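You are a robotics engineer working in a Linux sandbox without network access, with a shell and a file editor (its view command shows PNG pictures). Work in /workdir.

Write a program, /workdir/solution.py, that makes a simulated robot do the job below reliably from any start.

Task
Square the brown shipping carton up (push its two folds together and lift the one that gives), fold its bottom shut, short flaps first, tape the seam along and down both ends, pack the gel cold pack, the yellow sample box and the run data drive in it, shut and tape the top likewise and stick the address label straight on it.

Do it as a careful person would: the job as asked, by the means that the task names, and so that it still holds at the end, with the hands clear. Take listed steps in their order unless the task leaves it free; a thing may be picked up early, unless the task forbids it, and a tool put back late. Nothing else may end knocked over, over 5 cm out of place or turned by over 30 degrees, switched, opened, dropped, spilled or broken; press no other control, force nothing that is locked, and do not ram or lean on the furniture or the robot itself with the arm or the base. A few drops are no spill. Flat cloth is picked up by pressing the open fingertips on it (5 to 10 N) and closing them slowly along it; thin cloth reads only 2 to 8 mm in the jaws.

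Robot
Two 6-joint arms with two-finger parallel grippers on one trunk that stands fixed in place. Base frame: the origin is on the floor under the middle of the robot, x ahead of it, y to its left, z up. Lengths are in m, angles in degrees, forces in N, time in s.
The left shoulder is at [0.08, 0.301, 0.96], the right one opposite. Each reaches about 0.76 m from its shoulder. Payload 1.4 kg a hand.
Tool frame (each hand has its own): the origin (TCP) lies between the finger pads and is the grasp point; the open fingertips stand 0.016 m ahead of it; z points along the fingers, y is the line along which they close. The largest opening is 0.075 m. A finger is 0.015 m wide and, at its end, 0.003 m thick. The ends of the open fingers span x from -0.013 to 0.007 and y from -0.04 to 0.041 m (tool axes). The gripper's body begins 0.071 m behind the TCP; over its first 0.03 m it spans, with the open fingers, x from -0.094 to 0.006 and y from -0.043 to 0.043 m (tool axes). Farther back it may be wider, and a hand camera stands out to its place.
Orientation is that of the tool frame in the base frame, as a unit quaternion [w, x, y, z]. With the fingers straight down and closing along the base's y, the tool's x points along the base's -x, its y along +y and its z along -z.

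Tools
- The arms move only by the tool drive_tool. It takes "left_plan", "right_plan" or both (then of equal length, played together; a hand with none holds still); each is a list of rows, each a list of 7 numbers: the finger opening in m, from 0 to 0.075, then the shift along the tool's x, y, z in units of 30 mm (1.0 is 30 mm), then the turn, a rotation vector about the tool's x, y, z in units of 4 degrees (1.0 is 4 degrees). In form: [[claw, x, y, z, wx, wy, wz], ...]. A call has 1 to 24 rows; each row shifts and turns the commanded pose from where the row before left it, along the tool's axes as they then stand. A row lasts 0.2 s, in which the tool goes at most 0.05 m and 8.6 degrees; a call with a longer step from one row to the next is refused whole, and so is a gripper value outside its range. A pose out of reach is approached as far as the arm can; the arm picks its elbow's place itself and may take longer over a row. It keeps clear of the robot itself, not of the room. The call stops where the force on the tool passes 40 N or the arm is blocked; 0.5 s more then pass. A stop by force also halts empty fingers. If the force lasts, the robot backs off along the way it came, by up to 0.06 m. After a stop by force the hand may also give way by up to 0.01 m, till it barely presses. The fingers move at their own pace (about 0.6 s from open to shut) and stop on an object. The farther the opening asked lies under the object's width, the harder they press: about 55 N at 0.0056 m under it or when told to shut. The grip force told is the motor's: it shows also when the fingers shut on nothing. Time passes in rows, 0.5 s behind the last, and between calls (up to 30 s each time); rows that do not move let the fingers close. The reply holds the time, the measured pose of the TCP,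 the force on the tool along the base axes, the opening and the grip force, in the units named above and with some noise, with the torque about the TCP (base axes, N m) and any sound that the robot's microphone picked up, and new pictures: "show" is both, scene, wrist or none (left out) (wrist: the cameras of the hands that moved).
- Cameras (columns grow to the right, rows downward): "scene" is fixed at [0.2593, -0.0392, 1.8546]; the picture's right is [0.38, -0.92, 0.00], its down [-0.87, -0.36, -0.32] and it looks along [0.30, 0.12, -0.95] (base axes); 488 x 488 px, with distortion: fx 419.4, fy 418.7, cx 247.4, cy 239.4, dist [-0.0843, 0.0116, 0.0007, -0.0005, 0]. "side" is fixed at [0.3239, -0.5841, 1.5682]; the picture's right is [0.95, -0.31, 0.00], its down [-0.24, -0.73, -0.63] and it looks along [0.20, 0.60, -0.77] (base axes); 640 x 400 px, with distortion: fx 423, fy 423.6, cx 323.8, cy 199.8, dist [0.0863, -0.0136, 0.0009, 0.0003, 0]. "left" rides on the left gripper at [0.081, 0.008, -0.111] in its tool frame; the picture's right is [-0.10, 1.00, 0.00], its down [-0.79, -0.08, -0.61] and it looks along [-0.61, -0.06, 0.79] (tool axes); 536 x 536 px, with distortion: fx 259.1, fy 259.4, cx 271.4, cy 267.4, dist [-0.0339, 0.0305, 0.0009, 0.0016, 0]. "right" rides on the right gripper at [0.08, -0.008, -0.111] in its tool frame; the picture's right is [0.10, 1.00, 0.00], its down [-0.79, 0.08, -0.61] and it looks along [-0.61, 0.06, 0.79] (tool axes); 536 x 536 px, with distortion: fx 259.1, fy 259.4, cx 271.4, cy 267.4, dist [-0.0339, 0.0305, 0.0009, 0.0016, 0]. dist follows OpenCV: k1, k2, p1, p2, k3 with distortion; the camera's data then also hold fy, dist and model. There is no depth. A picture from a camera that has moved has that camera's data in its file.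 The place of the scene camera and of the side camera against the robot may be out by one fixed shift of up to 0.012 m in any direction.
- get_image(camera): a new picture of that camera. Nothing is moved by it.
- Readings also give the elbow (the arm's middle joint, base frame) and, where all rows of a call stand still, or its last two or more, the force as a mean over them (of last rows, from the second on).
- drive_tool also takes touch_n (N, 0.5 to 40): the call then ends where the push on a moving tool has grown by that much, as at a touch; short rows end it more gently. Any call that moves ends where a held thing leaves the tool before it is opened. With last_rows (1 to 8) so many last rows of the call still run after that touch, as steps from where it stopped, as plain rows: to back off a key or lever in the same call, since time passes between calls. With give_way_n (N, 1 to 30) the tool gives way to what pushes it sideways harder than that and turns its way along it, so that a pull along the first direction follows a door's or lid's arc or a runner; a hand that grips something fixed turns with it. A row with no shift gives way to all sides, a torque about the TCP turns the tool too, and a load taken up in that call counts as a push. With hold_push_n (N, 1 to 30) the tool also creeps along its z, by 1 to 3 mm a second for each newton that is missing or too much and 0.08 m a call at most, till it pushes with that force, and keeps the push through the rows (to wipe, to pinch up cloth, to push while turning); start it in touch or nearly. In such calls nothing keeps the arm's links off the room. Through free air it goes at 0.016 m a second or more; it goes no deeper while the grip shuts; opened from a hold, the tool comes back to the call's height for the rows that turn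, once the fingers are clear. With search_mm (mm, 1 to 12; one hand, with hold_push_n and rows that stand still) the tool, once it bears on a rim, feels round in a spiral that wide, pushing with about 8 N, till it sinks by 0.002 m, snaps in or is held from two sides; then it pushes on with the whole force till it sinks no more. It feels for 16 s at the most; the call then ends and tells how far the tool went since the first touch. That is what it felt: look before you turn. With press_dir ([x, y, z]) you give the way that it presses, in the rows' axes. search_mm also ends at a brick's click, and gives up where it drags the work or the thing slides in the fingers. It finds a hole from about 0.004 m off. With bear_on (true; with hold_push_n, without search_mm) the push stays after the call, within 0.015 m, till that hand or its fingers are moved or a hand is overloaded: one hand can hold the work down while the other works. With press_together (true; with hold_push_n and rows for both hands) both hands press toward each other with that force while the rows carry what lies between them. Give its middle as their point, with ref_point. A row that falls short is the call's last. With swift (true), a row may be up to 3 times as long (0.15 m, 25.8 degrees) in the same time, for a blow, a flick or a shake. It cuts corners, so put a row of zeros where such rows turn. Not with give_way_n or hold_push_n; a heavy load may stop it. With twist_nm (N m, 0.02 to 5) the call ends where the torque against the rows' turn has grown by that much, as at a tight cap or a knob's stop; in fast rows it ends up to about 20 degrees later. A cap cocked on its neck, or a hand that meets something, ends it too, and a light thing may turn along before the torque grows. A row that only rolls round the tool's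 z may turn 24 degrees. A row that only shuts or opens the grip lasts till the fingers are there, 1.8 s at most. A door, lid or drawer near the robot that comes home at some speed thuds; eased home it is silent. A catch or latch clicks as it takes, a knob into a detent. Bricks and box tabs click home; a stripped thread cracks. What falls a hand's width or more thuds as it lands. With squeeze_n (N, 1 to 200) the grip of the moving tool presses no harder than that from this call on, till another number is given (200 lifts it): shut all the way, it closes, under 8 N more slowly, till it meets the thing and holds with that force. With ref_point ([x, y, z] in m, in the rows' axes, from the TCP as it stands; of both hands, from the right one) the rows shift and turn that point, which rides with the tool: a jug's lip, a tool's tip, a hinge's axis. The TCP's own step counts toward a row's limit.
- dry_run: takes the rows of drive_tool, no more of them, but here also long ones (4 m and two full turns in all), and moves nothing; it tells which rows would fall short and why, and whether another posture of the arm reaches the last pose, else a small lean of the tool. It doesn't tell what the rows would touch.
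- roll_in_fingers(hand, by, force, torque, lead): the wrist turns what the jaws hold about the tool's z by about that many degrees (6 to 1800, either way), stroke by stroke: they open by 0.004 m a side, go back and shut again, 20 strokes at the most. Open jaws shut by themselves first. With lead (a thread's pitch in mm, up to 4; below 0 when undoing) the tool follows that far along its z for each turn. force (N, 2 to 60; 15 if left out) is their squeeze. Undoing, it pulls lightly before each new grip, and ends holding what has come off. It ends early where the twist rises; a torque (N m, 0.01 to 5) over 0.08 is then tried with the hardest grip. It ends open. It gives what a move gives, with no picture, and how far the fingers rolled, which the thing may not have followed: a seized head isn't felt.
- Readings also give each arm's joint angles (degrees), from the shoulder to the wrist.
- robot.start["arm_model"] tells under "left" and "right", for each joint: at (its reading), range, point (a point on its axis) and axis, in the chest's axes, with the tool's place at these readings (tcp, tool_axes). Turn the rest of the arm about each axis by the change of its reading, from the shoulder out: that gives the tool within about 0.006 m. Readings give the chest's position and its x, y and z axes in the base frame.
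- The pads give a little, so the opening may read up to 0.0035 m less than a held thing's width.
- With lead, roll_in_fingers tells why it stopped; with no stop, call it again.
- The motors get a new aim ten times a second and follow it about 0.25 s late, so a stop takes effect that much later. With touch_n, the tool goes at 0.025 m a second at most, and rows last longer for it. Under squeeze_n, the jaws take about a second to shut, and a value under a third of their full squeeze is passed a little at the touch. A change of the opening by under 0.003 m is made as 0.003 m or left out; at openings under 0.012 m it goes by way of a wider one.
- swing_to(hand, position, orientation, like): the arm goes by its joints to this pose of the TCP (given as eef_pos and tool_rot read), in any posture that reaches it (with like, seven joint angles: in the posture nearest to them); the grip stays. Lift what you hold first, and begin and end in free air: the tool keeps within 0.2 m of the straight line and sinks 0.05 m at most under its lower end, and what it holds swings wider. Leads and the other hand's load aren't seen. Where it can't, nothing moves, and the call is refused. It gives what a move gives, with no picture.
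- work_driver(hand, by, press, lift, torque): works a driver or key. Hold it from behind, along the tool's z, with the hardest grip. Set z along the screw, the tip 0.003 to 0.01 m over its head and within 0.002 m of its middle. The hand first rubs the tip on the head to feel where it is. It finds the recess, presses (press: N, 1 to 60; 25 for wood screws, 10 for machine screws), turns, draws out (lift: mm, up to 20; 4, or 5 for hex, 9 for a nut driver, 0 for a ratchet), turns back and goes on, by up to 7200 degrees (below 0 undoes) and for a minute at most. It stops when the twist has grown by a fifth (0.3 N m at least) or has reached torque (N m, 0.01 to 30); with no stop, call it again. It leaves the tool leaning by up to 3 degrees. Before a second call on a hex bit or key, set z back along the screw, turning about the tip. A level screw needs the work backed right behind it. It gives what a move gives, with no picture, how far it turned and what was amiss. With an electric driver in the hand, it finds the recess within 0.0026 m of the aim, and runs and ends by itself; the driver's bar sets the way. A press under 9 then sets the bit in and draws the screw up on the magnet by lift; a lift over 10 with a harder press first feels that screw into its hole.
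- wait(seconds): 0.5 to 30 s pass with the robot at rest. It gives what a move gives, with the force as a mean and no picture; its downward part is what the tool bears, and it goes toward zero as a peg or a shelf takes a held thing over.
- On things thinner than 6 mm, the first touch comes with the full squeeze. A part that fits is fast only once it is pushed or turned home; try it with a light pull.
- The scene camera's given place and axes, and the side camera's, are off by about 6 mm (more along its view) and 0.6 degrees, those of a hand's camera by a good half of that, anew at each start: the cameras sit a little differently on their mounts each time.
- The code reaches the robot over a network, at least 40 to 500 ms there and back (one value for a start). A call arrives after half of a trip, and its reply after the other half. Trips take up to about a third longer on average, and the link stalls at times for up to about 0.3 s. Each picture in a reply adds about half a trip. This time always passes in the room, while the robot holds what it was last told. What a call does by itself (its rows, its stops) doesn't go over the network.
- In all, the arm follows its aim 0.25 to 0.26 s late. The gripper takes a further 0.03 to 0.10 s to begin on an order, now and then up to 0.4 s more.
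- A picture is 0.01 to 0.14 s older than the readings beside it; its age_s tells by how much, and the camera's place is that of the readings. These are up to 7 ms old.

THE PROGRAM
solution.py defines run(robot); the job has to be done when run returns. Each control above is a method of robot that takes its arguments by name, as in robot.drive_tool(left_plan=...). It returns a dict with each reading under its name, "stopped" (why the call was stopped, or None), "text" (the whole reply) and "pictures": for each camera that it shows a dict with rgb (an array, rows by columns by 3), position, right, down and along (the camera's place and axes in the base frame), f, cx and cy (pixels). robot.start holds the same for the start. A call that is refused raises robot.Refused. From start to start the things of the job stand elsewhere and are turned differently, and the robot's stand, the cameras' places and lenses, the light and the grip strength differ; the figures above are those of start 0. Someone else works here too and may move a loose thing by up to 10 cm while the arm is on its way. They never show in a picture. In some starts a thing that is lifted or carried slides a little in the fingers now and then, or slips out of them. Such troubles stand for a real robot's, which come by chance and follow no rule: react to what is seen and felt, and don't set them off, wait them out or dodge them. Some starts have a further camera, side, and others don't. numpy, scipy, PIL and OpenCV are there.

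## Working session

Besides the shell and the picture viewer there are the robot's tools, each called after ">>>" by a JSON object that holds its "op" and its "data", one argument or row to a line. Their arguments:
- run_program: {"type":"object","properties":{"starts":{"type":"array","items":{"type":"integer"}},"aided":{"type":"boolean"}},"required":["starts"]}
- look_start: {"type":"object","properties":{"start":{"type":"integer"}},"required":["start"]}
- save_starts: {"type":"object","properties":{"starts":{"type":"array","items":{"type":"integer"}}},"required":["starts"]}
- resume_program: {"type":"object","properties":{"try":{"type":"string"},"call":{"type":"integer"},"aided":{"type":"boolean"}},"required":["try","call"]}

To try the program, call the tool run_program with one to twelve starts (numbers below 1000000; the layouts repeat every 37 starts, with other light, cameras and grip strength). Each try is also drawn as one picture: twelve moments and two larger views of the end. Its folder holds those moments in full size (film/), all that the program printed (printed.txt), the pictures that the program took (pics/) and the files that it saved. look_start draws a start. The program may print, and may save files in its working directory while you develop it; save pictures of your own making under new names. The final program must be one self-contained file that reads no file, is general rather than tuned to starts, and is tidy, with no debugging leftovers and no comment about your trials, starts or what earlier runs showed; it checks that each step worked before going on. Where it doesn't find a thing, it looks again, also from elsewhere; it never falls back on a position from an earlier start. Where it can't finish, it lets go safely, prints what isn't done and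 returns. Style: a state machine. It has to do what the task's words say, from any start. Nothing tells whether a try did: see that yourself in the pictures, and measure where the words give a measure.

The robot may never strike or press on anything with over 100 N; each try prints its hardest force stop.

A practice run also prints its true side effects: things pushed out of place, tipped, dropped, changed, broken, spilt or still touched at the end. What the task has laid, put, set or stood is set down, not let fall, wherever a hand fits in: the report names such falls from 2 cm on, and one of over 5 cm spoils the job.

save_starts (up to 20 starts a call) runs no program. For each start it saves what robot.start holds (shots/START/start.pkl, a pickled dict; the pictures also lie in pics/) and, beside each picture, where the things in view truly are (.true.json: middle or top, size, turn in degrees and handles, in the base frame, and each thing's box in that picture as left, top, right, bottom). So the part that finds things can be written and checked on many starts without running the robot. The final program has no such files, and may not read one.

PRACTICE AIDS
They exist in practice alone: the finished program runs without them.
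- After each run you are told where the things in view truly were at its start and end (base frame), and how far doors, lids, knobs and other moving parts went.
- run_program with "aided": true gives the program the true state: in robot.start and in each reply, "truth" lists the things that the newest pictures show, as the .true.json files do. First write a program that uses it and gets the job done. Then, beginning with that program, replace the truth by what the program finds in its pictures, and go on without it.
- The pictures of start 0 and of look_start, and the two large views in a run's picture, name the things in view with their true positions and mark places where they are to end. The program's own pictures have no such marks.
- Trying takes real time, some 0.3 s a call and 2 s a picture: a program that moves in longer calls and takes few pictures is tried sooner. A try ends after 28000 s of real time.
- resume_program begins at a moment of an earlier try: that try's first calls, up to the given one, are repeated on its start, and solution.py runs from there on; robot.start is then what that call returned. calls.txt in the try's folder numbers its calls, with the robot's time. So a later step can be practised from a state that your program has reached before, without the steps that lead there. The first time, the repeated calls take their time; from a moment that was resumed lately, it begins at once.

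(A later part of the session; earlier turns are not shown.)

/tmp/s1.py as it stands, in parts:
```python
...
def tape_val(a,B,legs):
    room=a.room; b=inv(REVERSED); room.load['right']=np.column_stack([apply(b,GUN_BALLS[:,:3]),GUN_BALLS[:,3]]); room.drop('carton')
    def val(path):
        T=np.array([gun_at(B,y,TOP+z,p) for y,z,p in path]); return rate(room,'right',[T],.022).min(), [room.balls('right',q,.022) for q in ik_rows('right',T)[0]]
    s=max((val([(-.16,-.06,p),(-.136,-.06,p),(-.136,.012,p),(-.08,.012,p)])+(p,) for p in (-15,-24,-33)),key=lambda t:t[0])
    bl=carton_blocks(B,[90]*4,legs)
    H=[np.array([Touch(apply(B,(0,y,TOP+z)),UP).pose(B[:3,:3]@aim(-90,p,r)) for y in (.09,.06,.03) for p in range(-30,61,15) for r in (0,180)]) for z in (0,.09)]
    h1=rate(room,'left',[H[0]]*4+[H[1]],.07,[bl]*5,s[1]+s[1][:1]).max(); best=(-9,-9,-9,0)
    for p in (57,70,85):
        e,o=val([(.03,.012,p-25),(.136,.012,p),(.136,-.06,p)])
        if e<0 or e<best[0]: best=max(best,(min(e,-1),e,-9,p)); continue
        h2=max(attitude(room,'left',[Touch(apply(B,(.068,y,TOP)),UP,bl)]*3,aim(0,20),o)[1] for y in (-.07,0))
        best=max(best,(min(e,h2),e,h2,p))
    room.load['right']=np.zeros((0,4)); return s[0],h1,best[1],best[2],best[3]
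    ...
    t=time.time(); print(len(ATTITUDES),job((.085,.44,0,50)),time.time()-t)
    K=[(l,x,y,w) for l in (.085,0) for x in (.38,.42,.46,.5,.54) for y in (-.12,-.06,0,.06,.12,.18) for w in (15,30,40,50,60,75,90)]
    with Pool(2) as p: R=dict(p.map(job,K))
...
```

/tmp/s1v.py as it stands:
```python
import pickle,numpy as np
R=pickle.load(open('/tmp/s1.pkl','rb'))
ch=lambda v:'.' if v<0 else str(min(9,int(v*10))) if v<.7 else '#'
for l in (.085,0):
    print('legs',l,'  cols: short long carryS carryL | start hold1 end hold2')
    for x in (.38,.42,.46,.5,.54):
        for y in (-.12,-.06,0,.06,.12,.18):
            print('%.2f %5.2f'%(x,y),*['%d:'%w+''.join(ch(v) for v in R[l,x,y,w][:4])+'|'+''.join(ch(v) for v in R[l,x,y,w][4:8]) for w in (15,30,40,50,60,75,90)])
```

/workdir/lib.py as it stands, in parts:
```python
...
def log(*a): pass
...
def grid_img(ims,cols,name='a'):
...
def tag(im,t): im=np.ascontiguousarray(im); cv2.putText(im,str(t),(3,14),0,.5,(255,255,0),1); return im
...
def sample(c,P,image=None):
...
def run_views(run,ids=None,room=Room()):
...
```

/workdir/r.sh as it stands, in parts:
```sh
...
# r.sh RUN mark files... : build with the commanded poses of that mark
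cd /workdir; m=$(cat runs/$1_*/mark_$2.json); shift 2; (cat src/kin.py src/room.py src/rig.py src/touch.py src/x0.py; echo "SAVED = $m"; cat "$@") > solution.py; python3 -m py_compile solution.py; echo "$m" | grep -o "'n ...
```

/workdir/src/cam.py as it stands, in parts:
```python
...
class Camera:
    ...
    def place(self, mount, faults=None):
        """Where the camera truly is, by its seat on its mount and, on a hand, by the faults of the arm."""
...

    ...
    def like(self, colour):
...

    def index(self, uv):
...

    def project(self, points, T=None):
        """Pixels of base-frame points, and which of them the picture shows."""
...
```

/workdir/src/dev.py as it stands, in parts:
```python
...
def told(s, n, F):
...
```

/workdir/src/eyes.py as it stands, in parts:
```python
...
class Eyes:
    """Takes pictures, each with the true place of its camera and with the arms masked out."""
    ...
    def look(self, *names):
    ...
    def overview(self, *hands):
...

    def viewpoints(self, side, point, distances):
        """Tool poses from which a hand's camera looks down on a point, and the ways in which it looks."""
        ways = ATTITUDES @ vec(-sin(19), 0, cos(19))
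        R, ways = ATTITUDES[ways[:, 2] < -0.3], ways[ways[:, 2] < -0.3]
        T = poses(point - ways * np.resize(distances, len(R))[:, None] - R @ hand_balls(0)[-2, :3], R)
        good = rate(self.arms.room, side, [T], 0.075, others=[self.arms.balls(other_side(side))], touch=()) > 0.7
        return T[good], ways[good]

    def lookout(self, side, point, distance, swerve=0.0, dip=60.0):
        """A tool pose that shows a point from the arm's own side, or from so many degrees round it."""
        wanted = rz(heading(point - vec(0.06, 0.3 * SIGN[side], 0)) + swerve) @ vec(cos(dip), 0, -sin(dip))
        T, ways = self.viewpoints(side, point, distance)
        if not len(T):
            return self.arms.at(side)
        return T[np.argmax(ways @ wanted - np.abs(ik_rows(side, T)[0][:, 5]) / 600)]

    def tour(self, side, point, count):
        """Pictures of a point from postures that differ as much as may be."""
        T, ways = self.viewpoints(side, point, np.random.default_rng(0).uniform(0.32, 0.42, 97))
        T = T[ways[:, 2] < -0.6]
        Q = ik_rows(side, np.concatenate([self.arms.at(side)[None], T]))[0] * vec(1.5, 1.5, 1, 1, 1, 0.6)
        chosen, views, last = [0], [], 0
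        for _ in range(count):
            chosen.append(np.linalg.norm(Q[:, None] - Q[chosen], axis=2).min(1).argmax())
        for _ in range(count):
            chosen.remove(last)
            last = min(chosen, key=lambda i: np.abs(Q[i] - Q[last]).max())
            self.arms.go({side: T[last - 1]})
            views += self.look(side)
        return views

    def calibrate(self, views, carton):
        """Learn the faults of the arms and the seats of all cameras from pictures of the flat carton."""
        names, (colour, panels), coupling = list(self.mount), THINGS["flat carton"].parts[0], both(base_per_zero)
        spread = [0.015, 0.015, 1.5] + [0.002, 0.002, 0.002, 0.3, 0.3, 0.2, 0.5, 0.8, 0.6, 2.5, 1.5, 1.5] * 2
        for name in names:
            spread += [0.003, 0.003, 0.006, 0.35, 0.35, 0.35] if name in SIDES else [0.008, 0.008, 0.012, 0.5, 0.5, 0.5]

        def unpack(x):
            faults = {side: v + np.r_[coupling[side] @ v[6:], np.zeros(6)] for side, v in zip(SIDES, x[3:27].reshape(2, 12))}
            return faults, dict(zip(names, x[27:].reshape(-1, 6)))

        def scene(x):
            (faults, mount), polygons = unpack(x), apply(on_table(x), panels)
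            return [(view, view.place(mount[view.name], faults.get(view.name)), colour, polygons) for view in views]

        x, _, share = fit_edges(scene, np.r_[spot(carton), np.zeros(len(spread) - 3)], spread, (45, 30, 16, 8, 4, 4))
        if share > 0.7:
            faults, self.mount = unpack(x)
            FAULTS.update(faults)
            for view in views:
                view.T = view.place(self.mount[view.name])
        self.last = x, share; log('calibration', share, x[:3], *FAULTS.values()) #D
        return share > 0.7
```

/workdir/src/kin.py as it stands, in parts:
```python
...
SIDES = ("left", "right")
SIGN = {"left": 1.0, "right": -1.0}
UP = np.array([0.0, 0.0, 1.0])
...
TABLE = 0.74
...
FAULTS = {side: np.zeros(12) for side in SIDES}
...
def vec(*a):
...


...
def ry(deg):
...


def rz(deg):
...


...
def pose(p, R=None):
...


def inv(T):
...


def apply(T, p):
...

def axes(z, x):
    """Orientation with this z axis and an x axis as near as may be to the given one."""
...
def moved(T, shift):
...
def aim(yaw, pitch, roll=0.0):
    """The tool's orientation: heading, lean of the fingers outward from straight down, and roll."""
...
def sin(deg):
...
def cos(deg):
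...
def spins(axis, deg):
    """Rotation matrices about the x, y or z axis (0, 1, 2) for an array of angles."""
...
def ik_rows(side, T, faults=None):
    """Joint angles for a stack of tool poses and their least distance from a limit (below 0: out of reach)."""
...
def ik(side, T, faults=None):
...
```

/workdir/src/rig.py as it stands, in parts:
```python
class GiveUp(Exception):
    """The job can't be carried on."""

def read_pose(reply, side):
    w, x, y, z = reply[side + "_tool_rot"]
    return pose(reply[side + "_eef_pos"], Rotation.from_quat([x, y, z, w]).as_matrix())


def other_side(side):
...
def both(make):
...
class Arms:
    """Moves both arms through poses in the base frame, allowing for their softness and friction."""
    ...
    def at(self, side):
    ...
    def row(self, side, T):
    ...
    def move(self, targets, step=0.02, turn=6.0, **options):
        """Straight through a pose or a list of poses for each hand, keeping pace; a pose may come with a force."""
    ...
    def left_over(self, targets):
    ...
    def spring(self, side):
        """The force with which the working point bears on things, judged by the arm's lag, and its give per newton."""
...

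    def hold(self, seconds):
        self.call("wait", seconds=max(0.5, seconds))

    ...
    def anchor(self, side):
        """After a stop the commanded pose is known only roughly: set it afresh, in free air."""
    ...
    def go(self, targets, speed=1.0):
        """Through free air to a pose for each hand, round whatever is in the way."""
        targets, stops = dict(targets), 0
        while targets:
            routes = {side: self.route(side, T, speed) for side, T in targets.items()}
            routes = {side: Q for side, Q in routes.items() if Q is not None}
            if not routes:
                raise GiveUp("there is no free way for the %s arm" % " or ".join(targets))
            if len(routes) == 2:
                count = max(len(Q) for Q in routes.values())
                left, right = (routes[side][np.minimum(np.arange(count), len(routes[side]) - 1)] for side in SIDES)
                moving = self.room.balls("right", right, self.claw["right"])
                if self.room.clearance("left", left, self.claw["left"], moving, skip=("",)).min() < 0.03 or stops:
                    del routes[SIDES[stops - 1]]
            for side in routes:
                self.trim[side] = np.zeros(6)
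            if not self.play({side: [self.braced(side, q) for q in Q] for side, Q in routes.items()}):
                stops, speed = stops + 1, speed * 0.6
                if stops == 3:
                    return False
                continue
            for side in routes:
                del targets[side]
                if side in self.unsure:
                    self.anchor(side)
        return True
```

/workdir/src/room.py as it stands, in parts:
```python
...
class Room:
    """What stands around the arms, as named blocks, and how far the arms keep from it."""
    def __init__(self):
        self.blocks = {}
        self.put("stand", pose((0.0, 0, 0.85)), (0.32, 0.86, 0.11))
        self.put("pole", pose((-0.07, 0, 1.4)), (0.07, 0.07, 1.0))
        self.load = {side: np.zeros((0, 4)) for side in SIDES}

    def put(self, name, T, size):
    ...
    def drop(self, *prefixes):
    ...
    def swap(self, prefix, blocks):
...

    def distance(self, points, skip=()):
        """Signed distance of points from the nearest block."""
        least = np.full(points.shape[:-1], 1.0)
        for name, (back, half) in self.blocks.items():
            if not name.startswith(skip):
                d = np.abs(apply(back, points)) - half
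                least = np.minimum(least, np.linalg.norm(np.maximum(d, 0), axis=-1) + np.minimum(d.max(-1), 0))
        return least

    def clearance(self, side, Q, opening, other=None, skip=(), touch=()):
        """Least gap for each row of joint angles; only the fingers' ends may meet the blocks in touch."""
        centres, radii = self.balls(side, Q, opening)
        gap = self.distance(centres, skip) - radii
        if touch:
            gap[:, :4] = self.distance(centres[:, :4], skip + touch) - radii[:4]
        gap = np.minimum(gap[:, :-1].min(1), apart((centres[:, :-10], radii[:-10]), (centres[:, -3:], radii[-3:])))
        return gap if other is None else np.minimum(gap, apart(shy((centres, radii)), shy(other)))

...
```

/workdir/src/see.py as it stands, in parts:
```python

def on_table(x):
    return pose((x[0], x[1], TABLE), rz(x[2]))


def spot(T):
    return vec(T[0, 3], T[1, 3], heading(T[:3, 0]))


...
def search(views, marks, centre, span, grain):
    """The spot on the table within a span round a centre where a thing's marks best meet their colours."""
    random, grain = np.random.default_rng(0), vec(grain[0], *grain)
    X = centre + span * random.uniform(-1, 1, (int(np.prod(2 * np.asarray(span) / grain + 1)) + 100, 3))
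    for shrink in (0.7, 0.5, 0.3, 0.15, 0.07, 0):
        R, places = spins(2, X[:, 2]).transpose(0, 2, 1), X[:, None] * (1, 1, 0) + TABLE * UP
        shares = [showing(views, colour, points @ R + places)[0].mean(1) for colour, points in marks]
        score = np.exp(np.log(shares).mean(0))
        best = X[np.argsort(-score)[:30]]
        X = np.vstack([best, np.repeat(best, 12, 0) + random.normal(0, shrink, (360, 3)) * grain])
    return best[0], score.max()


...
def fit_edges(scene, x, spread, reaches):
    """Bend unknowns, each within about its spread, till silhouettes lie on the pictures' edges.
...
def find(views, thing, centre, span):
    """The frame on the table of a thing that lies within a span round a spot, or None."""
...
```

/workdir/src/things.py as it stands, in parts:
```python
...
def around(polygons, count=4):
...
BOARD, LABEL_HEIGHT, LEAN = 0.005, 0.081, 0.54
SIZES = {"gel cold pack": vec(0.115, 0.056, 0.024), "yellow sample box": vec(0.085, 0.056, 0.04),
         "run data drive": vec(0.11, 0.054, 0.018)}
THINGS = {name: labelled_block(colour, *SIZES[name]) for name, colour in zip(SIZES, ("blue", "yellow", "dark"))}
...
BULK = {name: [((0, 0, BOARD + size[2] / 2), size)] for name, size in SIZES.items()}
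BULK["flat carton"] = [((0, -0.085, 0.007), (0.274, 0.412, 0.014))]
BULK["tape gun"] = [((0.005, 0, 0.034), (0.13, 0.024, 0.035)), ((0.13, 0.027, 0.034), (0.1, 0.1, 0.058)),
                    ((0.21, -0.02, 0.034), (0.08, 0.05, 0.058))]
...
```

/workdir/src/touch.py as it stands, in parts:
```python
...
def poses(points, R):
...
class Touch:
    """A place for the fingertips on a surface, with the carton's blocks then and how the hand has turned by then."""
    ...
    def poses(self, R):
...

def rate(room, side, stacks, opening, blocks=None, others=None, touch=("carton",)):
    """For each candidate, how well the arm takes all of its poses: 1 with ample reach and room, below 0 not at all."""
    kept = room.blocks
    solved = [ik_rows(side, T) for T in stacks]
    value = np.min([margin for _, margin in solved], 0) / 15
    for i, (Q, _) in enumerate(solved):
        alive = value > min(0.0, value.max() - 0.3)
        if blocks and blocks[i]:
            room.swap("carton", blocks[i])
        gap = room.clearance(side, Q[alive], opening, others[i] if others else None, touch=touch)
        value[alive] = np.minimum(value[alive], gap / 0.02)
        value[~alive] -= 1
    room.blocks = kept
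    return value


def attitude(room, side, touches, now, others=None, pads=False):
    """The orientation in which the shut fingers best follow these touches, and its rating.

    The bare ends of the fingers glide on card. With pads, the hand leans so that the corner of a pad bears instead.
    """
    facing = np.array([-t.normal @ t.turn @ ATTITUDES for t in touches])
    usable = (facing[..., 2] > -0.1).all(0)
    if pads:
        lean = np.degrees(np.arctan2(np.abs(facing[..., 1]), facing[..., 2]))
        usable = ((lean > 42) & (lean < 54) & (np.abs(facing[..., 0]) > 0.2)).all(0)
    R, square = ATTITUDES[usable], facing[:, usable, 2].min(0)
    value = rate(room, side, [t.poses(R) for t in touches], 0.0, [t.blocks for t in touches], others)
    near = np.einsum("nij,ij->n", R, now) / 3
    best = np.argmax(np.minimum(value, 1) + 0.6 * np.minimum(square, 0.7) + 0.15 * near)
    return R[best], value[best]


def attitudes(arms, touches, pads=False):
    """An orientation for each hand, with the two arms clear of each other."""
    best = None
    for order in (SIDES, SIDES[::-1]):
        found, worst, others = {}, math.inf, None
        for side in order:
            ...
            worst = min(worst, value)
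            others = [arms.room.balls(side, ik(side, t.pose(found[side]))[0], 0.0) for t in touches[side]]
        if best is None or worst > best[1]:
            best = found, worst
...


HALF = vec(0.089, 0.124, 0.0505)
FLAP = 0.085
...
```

```bash
cd /workdir && python3 - <<'E'
s=open('src/room.py').read()
s=s.replace('''pose((0.0, 0, 0.85)), (0.32, 0.86, 0.11))''','''pose((0.04, 0, 0.815)), (0.29, 0.88, 0.08))''')
s=s.replace("(centres[:, -3:], radii[-3:])))","(centres[:, -3:], radii[-3:] + 0.02)))")
open('src/room.py','w').write(s)
s=open('/tmp/s1.py').read()
s=s.replace("(-15,-24,-33)","(-5,-15,-30)").replace("(57,70,85)","(53,65)").replace("(-.16,-.06,p)","(-.15,-.06,p)").replace("(-.12,-.06,0,.06,.12,.18)","(-.05,0,.05,.1)").replace("(15,30,40,50,60,75,90)","(20,40,50,57,64,71,78)").replace("(.38,.42,.46,.5,.54)","(.34,.38,.42,.46,.5)")
open('/tmp/s1.py','w').write(s)
s=open('/tmp/s1v.py').read()
s=s.replace("(-.12,-.06,0,.06,.12,.18)","(-.05,0,.05,.1)").replace("(15,30,40,50,60,75,90)","(20,40,50,57,64,71,78)").replace("(.38,.42,.46,.5,.54)","(.34,.38,.42,.46,.5)")
open('/tmp/s1v.py','w').write(s)
E
export OMP_NUM_THREADS=1; python3 /tmp/s1.py >/dev/null; python3 /tmp/s1v.py
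```

```text
legs 0.085   cols: short long carryS carryL | start hold1 end hold2
0.34 -0.05 20:5###|###. 40:1###|###0 50:3#6#|##.. 57:2#3#|##.. 64:3#0#|##.. 71:0#.#|##.. 78:.#.#|##1#
0.34  0.00 20:5###|###. 40:2###|###. 50:3#6#|##0# 57:0#3#|##.. 64:2#0#|##.. 71:.#.#|##.. 78:.#.#|##..
0.34  0.05 20:6##4|##.. 40:5###|###. 50:3#4#|##2. 57:0#3#|##.. 64:.#0#|##.. 71:.#0#|##.. 78:.#.#|##..
0.34  0.10 20:###0|##.. 40:3###|###. 50:2#2#|##1. 57:0#0#|##.. 64:.#.#|##.. 71:.#.#|##.. 78:.#.#|##..
0.38 -0.05 20:###4|###. 40:1###|###. 50:3###|#### 57:.###|#### 64:.#.#|#### 71:.#.#|#### 78:.#.#|##3#
0.38  0.00 20:###0|###. 40:1###|###. 50:2#6#|###2 57:.#6#|#### 64:.#1#|#### 71:.#.#|#### 78:.#.#|####
0.38  0.05 20:###0|##.. 40:1###|###. 50:0###|###. 57:.###|###5 64:.###|#### 71:.#.#|#### 78:.#.#|####
0.38  0.10 20:###.|##.. 40:3###|###. 50:2###|###. 57:.###|###. 64:.#4#|###. 71:.#.#|#### 78:.#0#|####
0.42 -0.05 20:###0|###. 40:1###|###. 50:.###|#### 57:.#0#|#### 64:.#.#|#### 71:.#.#|#### 78:.#.#|##3#
0.42  0.00 20:###0|###. 40:1###|###. 50:.###|###0 57:.###|#### 64:.#.#|#### 71:.#.#|#### 78:.#.#|####
0.42  0.05 20:###.|##.. 40:1###|###. 50:.###|###. 57:.###|###2 64:.#2#|#### 71:.#.#|#### 78:.#.#|####
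0.42  0.10 20:###.|##.. 40:1###|###. 50:.###|###. 57:.#6#|###. 64:.#3#|###0 71:.#.#|#### 78:.#.#|0###
0.46 -0.05 20:55#.|###. 40:.###|###. 50:.###|#### 57:.#.#|#### 64:.#.#|#### 71:.#.#|#### 78:.#.#|.#4#
0.46  0.00 20:#3#.|###. 40:.###|###. 50:.###|###0 57:.#.#|#### 64:.#.#|#### 71:.#.#|#### 78:.#.#|.###
0.46  0.05 20:#3#.|##.. 40:1###|###. 50:.###|###. 57:.#0#|###2 64:.#.#|#### 71:.#.#|4### 78:.#.#|.###
0.46  0.10 20:#5#.|##.. 40:1##5|###. 50:.###|###. 57:.#4#|###. 64:.#.#|###. 71:.#.#|.### 78:.#.#|.###
0.50 -0.05 20:22#.|###. 40:.###|###. 50:.#0#|###6 57:.#.#|#### 64:.#.#|6### 71:.#.#|.### 78:.#.#|.#6#
0.50  0.00 20:34#.|##.. 40:.###|###. 50:.#4#|###. 57:.#.#|#### 64:.#.#|4### 71:.#.#|.### 78:.#.#|.###
0.50  0.05 20:#4#.|##.. 40:.##6|###. 50:.#5#|###. 57:.#0#|###1 64:.#.#|.### 71:.#.#|.### 78:.#.#|.###
0.50  0.10 20:#4#.|##.. 40:.##1|###. 50:.#5#|###. 57:.#1#|###. 64:.#.#|.##1 71:.#.#|.### 78:.#.#|.###
legs 0   cols: short long carryS carryL | start hold1 end hold2
0.34 -0.05 20:5##.|6#.. 40:0##3|##.. 50:.#1#|##.. 57:.#.#|##.. 64:1#.#|##.. 71:.#.#|##.. 78:.#.#|##..
0.34  0.00 20:5##.|##.. 40:0##3|##.. 50:0#2#|##.. 57:.#.#|##.. 64:.#.#|##.. 71:.#.#|##.. 78:.#.#|##..
0.34  0.05 20:6##.|##.. 40:3##3|##.. 50:2#2#|##.. 57:.#.#|##.. 64:.#.#|##.. 71:.#.#|##.. 78:.#.#|##..
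0.34  0.10 20:###.|##.. 40:3##3|##.. 50:2#2#|##.. 57:.#.#|##.. 64:.#.#|##.. 71:.#.#|##.. 78:.#.#|##..
0.38 -0.05 20:3##2|##.. 40:0###|##.. 50:.#6#|##4# 57:.#3#|##0# 64:3#.#|##.. 71:.#.#|##.. 78:.#.#|##..
0.38  0.00 20:5##2|##.. 40:0###|##.. 50:.#6#|##4. 57:.#3#|##0# 64:0#.#|##.. 71:.#.#|##.. 78:.#.#|##..
0.38  0.05 20:6##0|##3. 40:3###|##.. 50:1###|##.. 57:0#4#|##.. 64:.#0#|##.. 71:.#.#|##.. 78:.#.#|##..
0.38  0.10 20:###0|##.. 40:3###|##.. 50:2###|##.. 57:0#4#|##.. 64:.#0#|##.. 71:.#.#|##.. 78:.#.#|##..
0.42 -0.05 20:###0|###. 40:0###|##60 50:1###|##4# 57:1###|##2# 64:.###|##.. 71:.#2#|##.. 78:.#0#|##..
0.42  0.00 20:###0|###. 40:2###|##.. 50:.###|##4. 57:.###|##4# 64:.###|##2# 71:.#4#|##.. 78:.#2#|##..
0.42  0.05 20:#5#0|##0. 40:3###|##.. 50:.###|##.. 57:.###|##.. 64:.#6#|##46 71:.#4#|##3# 78:.#1#|##..
0.42  0.10 20:#5#.|##.. 40:3###|##.. 50:0###|##.. 57:.###|##.. 64:.#6#|##.. 71:.#2#|##40 78:.#0#|##4#
0.46 -0.05 20:#3#.|###. 40:1###|###0 50:.###|##6# 57:.###|##2# 64:.#5#|##.. 71:.#.#|##.. 78:.#.#|##..
0.46  0.00 20:###.|###. 40:1###|###. 50:.###|###0 57:.###|#### 64:.#5#|##3# 71:.#.#|##.. 78:.#.#|##..
0.46  0.05 20:###.|##.. 40:1###|###. 50:.###|###. 57:.###|###. 64:.#5#|#### 71:.#.#|##3# 78:.#.#|##0#
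0.46  0.10 20:###.|##.. 40:1##4|###. 50:.###|###. 57:.###|###. 64:.#5#|###. 71:.#.#|#### 78:.#.#|.#4#
0.50 -0.05 20:#2#.|###. 40:.##4|###0 50:.###|#### 57:.#3#|##3# 64:.#5#|##.. 71:.#.#|##.. 78:.#.#|.#..
0.50  0.00 20:#3#.|###. 40:.##4|###. 50:.###|###2 57:.#5#|#### 64:.#5#|##4# 71:.#.#|6#0# 78:.#.#|.#..
0.50  0.05 20:#3#.|##.. 40:.##4|###. 50:.###|###. 57:.#5#|###0 64:.#3#|#### 71:.#.#|0#4# 78:.#.#|.#1#
0.50  0.10 20:#3#.|##.. 40:0##4|###. 50:.###|##5. 57:.#4#|###. 64:.#1#|###. 71:.#.#|.### 78:.#.#|.#5#
```

```bash
cd /workdir && cat >> src/see.py <<'E'


def find_brink(views):
    """The frame of the table's front edge: the line on its top that shows as an edge in all the pictures."""
    X = np.array([(x, 0, yaw) for x in np.arange(0.14, 0.44, 0.004) for yaw in np.arange(-12, 12.1, 0.75)])
    pairs = np.array([[(x, y, 0) for y in np.arange(-0.5, 0.5, 0.025)] for x in (-0.006, 0.006)])
    points = np.array([apply(on_table(x), pairs) for x in X])
    total, count = 0, 100
    for view in views:
        uv, seen = view.project(points)
        grey = np.log(cv2.GaussianBlur(view.rgb.mean(2), (0, 0), 1) + 15)[view.index(uv)]
        seen = (seen & (view.like("card")[view.index(uv)] < 0.3)).all(1)
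        total, count = total + (seen * np.minimum(np.abs(grey[:, 0] - grey[:, 1]), 0.4)).sum(1), count + seen.sum(1)
    find_brink.last = (total / count).max(), np.median(total / count) #D
    return on_table(X[np.argmax(total / count)])
E
cat > /tmp/o2.py <<'E'
exec(open('/workdir/lib.py').read())
ims=[]
for s in (0,8,14,20,22,33):
    V=run_views('049_start%d'%s); d=V[-1].d
    for v in V: v.T=v.place(d['mount'][v.name])
    V=[v for v in V if v.name!='side']; E=find_brink(V); print(s,spot(E),find_brink.last,len(V)); k=280
    X,Y=np.meshgrid(.9-np.arange(int(.8*k))/k,.75-np.arange(int(1.55*k))/k,indexing='ij'); P=np.stack([X,Y,X*0+.74],-1)
    S=np.array([np.where(ok[...,None],im,np.nan) for im,ok in (sample(v,P) for v in V)]); im=np.nan_to_num(np.nanmedian(S,0)).astype(np.uint8)
    for y in np.arange(-.7,.7,.02): p=apply(E,(0,y,0)); cv2.circle(im,(int((.75-p[1])*k),int((.9-p[0])*k)),1,(255,0,0))
    ims.append(tag(im,s))
grid_img(ims,3)
E
export OMP_NUM_THREADS=1; python3 /tmp/o2.py 2>&1 | grep -v -i warn
```

```text
  S=np.array([np.where(ok[...,None],im,np.nan) for im,ok in (sample(v,P) for v in V)]); im=np.nan_to_num(np.nanmedian(S,0)).astype(np.uint8)
0 [0.364 0.    3.   ] (np.float64(0.2877201253620177), np.float64(0.08514761203377186)) 38
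8 [0.172 0.    2.25 ] (np.float64(0.22345058849315635), np.float64(0.09152162774068255)) 22
14 [0.212 0.    6.75 ] (np.float64(0.25824114584411056), np.float64(0.09165329640861097)) 22
20 [ 0.308  0.    -1.5  ] (np.float64(0.26196679999895595), np.float64(0.09183130161167195)) 22
22 [0.208 0.    5.25 ] (np.float64(0.23407483919560354), np.float64(0.08035428781389241)) 26
33 [ 0.18  0.   -5.25] (np.float64(0.23683842933366506), np.float64(0.10101420932199605)) 48
```

View /workdir/v/a.png

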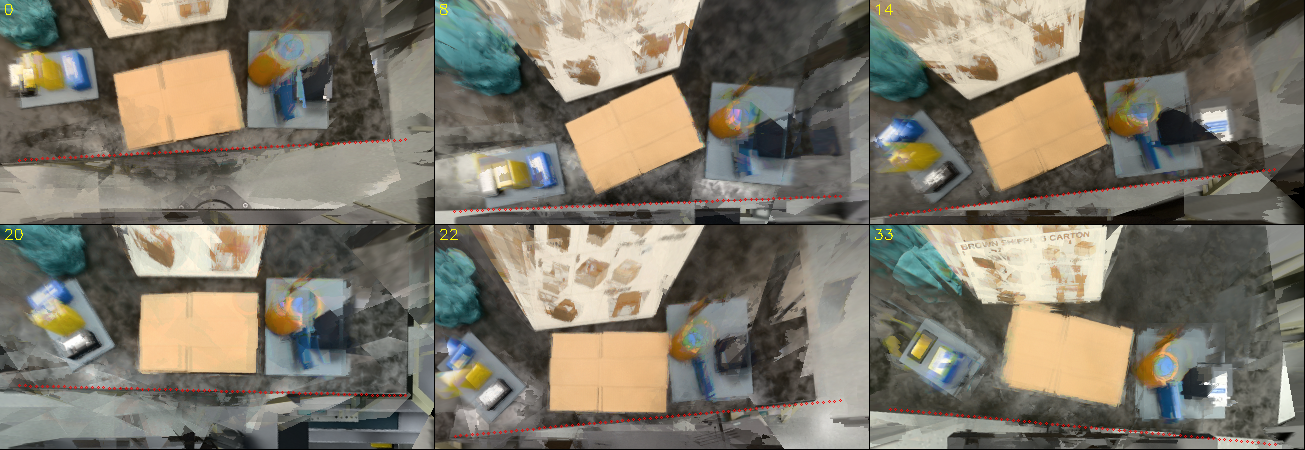

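```bash
cd /workdir && python3 - <<'E'
s=open('src/touch.py').read()
s=s[:s.index("HALF = vec(0.089")].rstrip()+"\n"
a=s.index("def rate("); b=s.index("def attitude(")
s=s[:a]+'''def rate(room, side, stacks, opening, blocks=None, others=None, touch=("carton",), skip=()):
    """For each candidate, how well the arm takes all of its poses: 1 with ample reach and room, below 0 not at all."""
    kept = room.blocks
    solved = [ik_rows(side, T) for T in stacks]
    value = np.min([margin for _, margin in solved], 0) / 15
    for i, (Q, _) in enumerate(solved):
        alive = value > min(0.0, value.max() - 0.3)
        if blocks and blocks[i]:
            room.swap("carton", blocks[i])
        gap = room.clearance(side, Q[alive], opening, others[i] if others else None, skip, touch)
        value[alive] = np.minimum(value[alive], gap / 0.02)
        value[~alive] -= 1
    room.blocks = kept
    return np.minimum(value, 1)


'''+s[b:]
s=s.replace("[t.blocks for t in touches], others)",'[t.blocks for t in touches], others, ("carton", "table"))')
s=s.replace("np.argmax(np.minimum(value, 1) + 0.6","np.argmax(value + 0.6")
s=s.replace("arms.room.balls(side, ik(side, t.pose(found[side]))[0], 0.0)","arms.room.posed(side, t.pose(found[side]))")
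s+='''

def best_spot(spots, bounds, costs, rating, patience=45):
    """The spot whose rating less its cost is highest, and that rating. Ratings take time; each lies under its bound."""
    bounds, tried = np.minimum(bounds, 0.8), []
    for _ in range(patience):
        i = np.argmax(bounds - costs)
        if i in tried:
            break
        tried.append(i)
        away = np.linalg.norm((spots - spots[i]) / (0.03, 0.02, 7), axis=1)
        value = rating(spots[i])
        bounds = np.minimum(bounds, max(value, -1) + away)
    i = max(tried, key=lambda i: bounds[i] - costs[i])
    return spots[i], bounds[i]


def grid(*ranges):
    return np.stack(np.meshgrid(*ranges), -1).reshape(-1, len(ranges)).astype(float)
'''
s=s.replace('''    bounds, tried = np.minimum(bounds, 0.8), []
    for _ in range(patience):
        i = np.argmax(bounds - costs)
        if i in tried:
            break
        tried.append(i)
        away = np.linalg.norm((spots - spots[i]) / (0.03, 0.02, 7), axis=1)
        value = rating(spots[i])
        bounds = np.minimum(bounds, max(value, -1) + away)
    i = max(tried, key=lambda i: bounds[i] - costs[i])
    return spots[i], bounds[i]
''','''    bounds, rated = np.minimum(bounds, 0.8), {}
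    for _ in range(patience):
        i = np.argmax(bounds - costs)
        if i in rated:
            break
        value = rating(spots[i])
        rated[i] = min(value, limits[i])
        bounds = np.minimum(bounds, max(value, -1) + np.linalg.norm((spots - spots[i]) / (0.04, 0.03, 10), axis=1))
    i = max(rated, key=lambda i: min(rated[i], 0.8) - costs[i])
    return spots[i], rated[i]
''').replace("def best_spot(spots, bounds,","def best_spot(spots, limits,").replace("np.minimum(bounds, 0.8), {}","np.minimum(limits, 0.8), {}").replace("each lies under its bound","each is capped by its limit")
open('src/touch.py','w').write(s)

s=open('src/room.py').read()
s=s.replace('''    def distance(self''','''    def posed(self, side, T, opening=0.0):
        return self.balls(side, ik(side, T)[0], opening)

    def distance(self''')
open('src/room.py','w').write(s)

s=open('src/rig.py').read()
s=s.replace('''def read_pose''','''class Again(Exception):
    """A step has to be begun anew."""


def read_pose''')
s=s.replace('''    def hold(self''','''    def follow(self, targets, most):
        """To a pose for each hand, keeping up the force that it meets, to a limit. Gives the longest way left."""
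        forces = {side: self.spring(side)[0] for side in targets}
        self.move({side: (targets[side], f * min(1, most / (np.linalg.norm(f) + 1e-9))) for side, f in forces.items()}, 0.012)
        return max(np.linalg.norm(v) for v in self.left_over(targets).values())

    def relax(self, *sides):
        self.move({side: self.at(side) for side in sides}, 0.012)

    def hold(self''')
s=s.replace('''                if stops == 3:
                    return False
''','''                if stops == 3:
                    raise Again("an arm was stopped on its way")
''').replace('''                    self.anchor(side)
        return True
''','''                    self.anchor(side)
''').replace("skip=(\"\",)).min() < 0.03","skip=(\"\",)).min() < 0.02")
open('src/rig.py','w').write(s)

s=open('src/see.py').read()
s=s.replace('''def on_table(x):
    return pose((x[0], x[1], TABLE), rz(x[2]))
''','''def on_table(x):
    return pose((x[0], x[1], TABLE), rz(x[2]))


def frames(spots):
    return poses(spots * (1, 1, 0) + TABLE * UP, spins(2, spots[:, 2]))
''')
open('src/see.py','w').write(s)

s=open('src/things.py').read()
s=s.replace('''BULK["flat carton"] = [((0, -0.085, 0.007), (0.274, 0.412, 0.014))]
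''','''BULK["tool board"] = [((0.055, 0.075, 0), (0.34, 0.29, 2 * BOARD))]
BULK["goods board"] = [((0, 0, 0), (0.18, 0.28, 2 * BOARD))]
''')
open('src/things.py','w').write(s)
s=open('src/eyes.py').read()
s=s.replace("share > 0.7","share > 0.78")
s=s.replace('''    def viewpoints(self, side, point, distances):''','''    def viewpoints(self, side, point, distances, other):''').replace("others=[self.arms.balls(other_side(side))], touch=()) > 0.7","others=[other], touch=()) > 0.95")
s=s.replace("def lookout(self, side, point, distance, swerve=0.0, dip=60.0):","def lookout(self, side, point, distance, swerve, dip, other):").replace("self.viewpoints(side, point, distance)","self.viewpoints(side, point, distance, other)")
s=s.replace("self.viewpoints(side, point, np.random.default_rng(0).uniform(0.32, 0.42, 97))","self.viewpoints(side, point, np.linspace(0.32, 0.42, 7), self.arms.balls(other_side(side)))")
open('src/eyes.py','w').write(s)
E
cat > src/carton.py <<'E'


FLAP, TOP, END = 0.085, 0.0525, 0.124
SHORT, LONG = {"left": 1, "right": 3}, {"left": 0, "right": 2}


def hinge(k):
    """Frame of an upper flap's crease (x outward, z up): k counts the walls round, the even ones being long."""
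    return pose((0, 0, 0), rz(90 * k)) @ pose((0.122, 0, 0.047) if k % 2 else (0.087, 0, 0.0505))


def on_wall(k, height, along=0.0):
    """A point on the outside of a wall of the standing carton, and the wall's normal."""
    H = hinge(k)
    return apply(H, (0.002, along, height - H[2, 3])), H[:3, 0]


def on_flap(k, angle, radius):
    F = hinge(k) @ pose((0, 0, 0), ry(-angle))
    return apply(F, (0.002, 0, radius)), F[:3, 0]


class Carton(namedtuple("Carton", "spot angles")):
    """The carton in one of its shapes: where it is (x, y, heading) and the angles of its creases."""

    HEIGHT = 0.0

    @property
    def frame(self):
        return moved(on_table(self.spot), self.HEIGHT * UP)

    def blocks(self, frame=None):
        frame = self.frame if frame is None else frame
        return [(frame @ T, size) for T, size in self.sheets()]

    def polygons(self, inset=0.0):
        corners = np.array([(1, -1, -1), (1, 1, -1), (1, 1, 1), (1, -1, 1)])
        return np.array([apply(T, corners * (np.array(size) / 2 - inset)) for T, size in self.blocks()])

    def touch(self, point, normal, turn=np.eye(3)):
        return Touch(apply(self.frame, point), self.frame[:3, :3] @ normal, self.blocks(), turn)


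class Tube(Carton):
    """Lying on its front wall, under whose middle the frame is; its one angle is 0 when flat and 90 when square."""

    def sheets(self):
        lean = 0.172 * vec(0, -cos(self.angles[0]), sin(self.angles[0]))
        ring = vec(0, 0, 0.002) + np.outer((-1, 1, 1, -1), (0, 0.121, 0)) + np.outer((0, 0, 1, 1), lean)
        return [(pose((a + b) / 2, axes(b - a, np.cross(b - a, (1, 0, 0)))), (0.004, 0.27, np.linalg.norm(b - a)))
                for a, b in zip(ring, np.roll(ring, -1, 0))]


class Upright(Carton):
    """Standing on its shut bottom. The frame is amid the walls, y along the seam; the angles are the upper flaps'."""

    HEIGHT, LEGS = 0.0525, 0.0

    def sheets(self):
        sheets = []
        for k, angle in enumerate(self.angles):
            width, height = 0.176 if k % 2 else 0.246, 0.101 + self.LEGS
            sheets.append((hinge(k) @ pose((0, 0, -height / 2)), (0.004, width, height)))
            sheets.append((hinge(k) @ pose(ry(-angle) @ UP * FLAP / 2, ry(-angle)), (0.004, width - 0.01, FLAP)))
        return sheets


class Inverted(Upright):
    """Standing bottom up on its open top flaps."""

    HEIGHT, LEGS = 0.1355, FLAP


def card_marks(carton):
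    return [("card", around(carton._replace(spot=np.zeros(3)).polygons(0.008), 3) - TABLE * UP)]


def find_carton(views, guess, span=None):
    """A guess at the carton fitted to the pictures, and the share of its outline that they bear out."""
    def shaped(x):
        return guess._replace(spot=x[:3], angles=x[3:])

    def scene(x):
        polygons = shaped(x).polygons()
        return [(view, view.T, "card", polygons) for view in views]

    start = guess.spot if span is None else search(views, card_marks(guess), guess.spot, span, (0.025, 12))[0]
    x, _, share = fit_edges(scene, np.r_[start, guess.angles], [0.02, 0.02, 8] + [8] * len(guess.angles), (28, 16, 9, 5, 4))
    return shaped(x), share
E
cat > src/bench.py <<'E'


class Bench:
    """The arms, the cameras and what is known of the things on the table."""

    def __init__(self, robot):
        FAULTS.update(both(lambda side: np.zeros(12)))
        self.room = Room()
        self.arms = Arms(robot, self.room)
        self.eyes = Eyes(self.arms)
        self.places, self.carton, self.brink, self.doubted = {}, None, None, False
        self.room.put("table", pose((0.7, 0, TABLE - 0.05)), (1.1, 2, 0.1))
        self.room.put("unseen low", pose((0.7, 0, TABLE)), (1, 2, 0.2))
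        self.room.put("unseen far", pose((1.1, 0, TABLE)), (1, 2, 0.56))

    def note(self, name, F):
        self.places[name] = F
        self.room.swap(name, [(F @ pose(middle), size) for middle, size in BULK[name]])

    def note_carton(self, carton):
        self.carton = carton
        self.room.swap("carton", carton.blocks())

    def floor_room(self, spots, footprint, overhang, skip=()):
        """For each spot, how far the points of a footprint keep from other things and from hanging too far over."""
        points = footprint @ spins(2, spots[:, 2]).transpose(0, 2, 1) + frames(spots)[:, None, :3, 3]
        inside = apply(inv(self.brink), points)[..., 0] + overhang
        return np.minimum(self.room.distance(points, ("table", "carton") + skip), inside).min(1)

    def stand_aside(self, *sides):
        self.arms.go({side: pose((0.2, 0.52 * SIGN[side], 1.02), aim(60 * SIGN[side], 10)) for side in sides})

    def look_at(self, point, sides, distance, swerve=0.0, dip=60.0):
        targets, balls = {}, both(self.arms.balls)
        for side in sides:
            other = balls[other_side(side)] if targets or len(sides) == 1 else None
            targets[side] = self.eyes.lookout(side, point, distance, -swerve * SIGN[side], dip, other)
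            balls[side] = self.room.posed(side, targets[side], 0.075)
        self.arms.go(targets)
        return self.eyes.look(*sides)

    def calibrate(self):
        """Find the flat carton and measure the arms and cameras against it."""
        for swerve in (10, 30, -10):
            views = self.look_at(vec(0.45, 0.05, TABLE), SIDES, 0.45, swerve)
            self.stand_aside(*SIDES)
            before = self.eyes.overview()
            sightings = (find(some, THINGS["flat carton"], vec(0.45, 0.1, 0), vec(0.25, 0.3, 70))
                         for some in (before, views[:1], views[1:]))
            carton = next((F for F in sightings if F is not None), None)
            if carton is None:
                continue
            for side in SIDES:
                views += self.eyes.tour(side, apply(carton, (0, -0.085, 0.01)), 6)
                self.stand_aside(side)
            after = self.eyes.overview()
            again = find(after, THINGS["flat carton"], spot(carton), vec(0.12, 0.12, 30))
            log('carton', spot(carton), again is not None and spot(again)) #D
            if (again is None or np.abs(again - carton)[:2, 3].max() < 0.006) and self.eyes.calibrate(views + after, carton):
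                self.note_carton(find_carton(views + after, Tube(spot(carton), (2,)))[0])
                return views + after
        raise GiveUp("the flat carton wasn't seen well enough")

    def survey(self):
        views = self.calibrate()
        self.brink, fixed = find_brink(views), views[-len(self.eyes.fixed):]
        log('brink', spot(self.brink), *find_brink.last) #D
        areas = [(["leaflet"], SIDES, vec(0.7, 0.1, 0), vec(0.2, 0.3, 35)),
                 (list(SIZES), ["left"], vec(0.45, 0.5, 0), vec(0.3, 0.3, 90)),
                 (["tape gun", "address label"], ["right"], vec(0.42, -0.36, 0), vec(0.27, 0.3, 50))]
        for names, sides, centre, span in areas:
            for swerve, dip in ((10, 70), (35, 60), (-25, 60)):
                near = self.look_at(vec(*centre[:2], TABLE), sides, 0.48, swerve, dip)
                for name in names:
                    F = find(fixed + near, THINGS[name], centre, span)
                    self.told(name, F) #D
                    if F is not None:
                        self.note(name, F)
                names = [name for name in names if name not in self.places]
                if not names:
                    break
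            else:
                raise GiveUp("the %s wasn't found" % names[0])
        self.note("tool board", self.places["address label"])
        self.note("goods board", self.places["yellow sample box"])
        self.room.drop("unseen")

    def sight(self, name, side):
        """Look at a thing from near by, with the hand that is to take it; farther round if it isn't there."""
        centre = spot(self.places[name])
        for swerve, dip, distance, span in ((0, 75, 0.3, (0.02, 0.02, 15)), (0, 75, 0.45, (0.13, 0.13, 180)),
                                            (35, 60, 0.48, (0.2, 0.2, 180)), (-35, 60, 0.48, (0.2, 0.2, 180))):
            views = self.look_at(self.places[name][:3, 3], [side], distance, swerve, dip) + self.eyes.overview()
            F = find(views, THINGS[name], centre, vec(*span))
            self.told(name, F) #D
            if F is not None:
                self.note(name, F)
                return F
        raise GiveUp("the %s wasn't found again" % name)

    def see_carton(self, *guesses):
        """Look at the carton with all cameras and note which of the guesses it is, and where."""
        guesses, views = guesses or [self.carton], []
        for swerve, dip in ((25, 45), (0, 60), (45, 35)):
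            views += self.look_at(guesses[0].polygons().mean((0, 1)), SIDES, 0.47, swerve, dip) + self.eyes.overview()
            for span in (None, vec(0.13, 0.13, 50)):
                carton, share = max((find_carton(views, guess, span) for guess in guesses), key=lambda found: found[1])
                self.told_carton(carton, share) #D
                if share > (0.65 if span is None else 0.5):
                    self.note_carton(carton)
                    return carton
        raise GiveUp("the carton wasn't recognised")

    def approach(self, targets, name="carton"):
        """Go to poses close to a thing, and make sure that it is still there. A doubt is raised only once in a row."""
        self.arms.go(targets)
        marks, F = (card_marks(self.carton), on_table(self.carton.spot)) if name == "carton" else (THINGS[name].marks, self.places[name])
        views = self.eyes.overview(*targets)
        here, best = (search(views, marks, spot(F), span, (0.02, 15))[1] for span in (np.zeros(3), vec(0.11, 0.11, 30)))
        log('glance', name, 'p%d' % DEV['pic'], here, best) #D
        self.doubted = best > 1.1 * here and not self.doubted
        if self.doubted:
            raise Again("the %s has been moved" % name)
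E
python3 - <<'E'
s=open('/workdir/src/see.py').read()
s=s.replace("X = np.vstack([best, np.repeat(best, 12, 0) + random.normal(0, shrink, (360, 3)) * grain])","X = np.vstack([best, np.repeat(best, 12, 0) + random.normal(0, shrink, (360, 3)) * np.minimum(grain, span)])")
open('/workdir/src/see.py','w').write(s)
E
```

```text
(no output)
```

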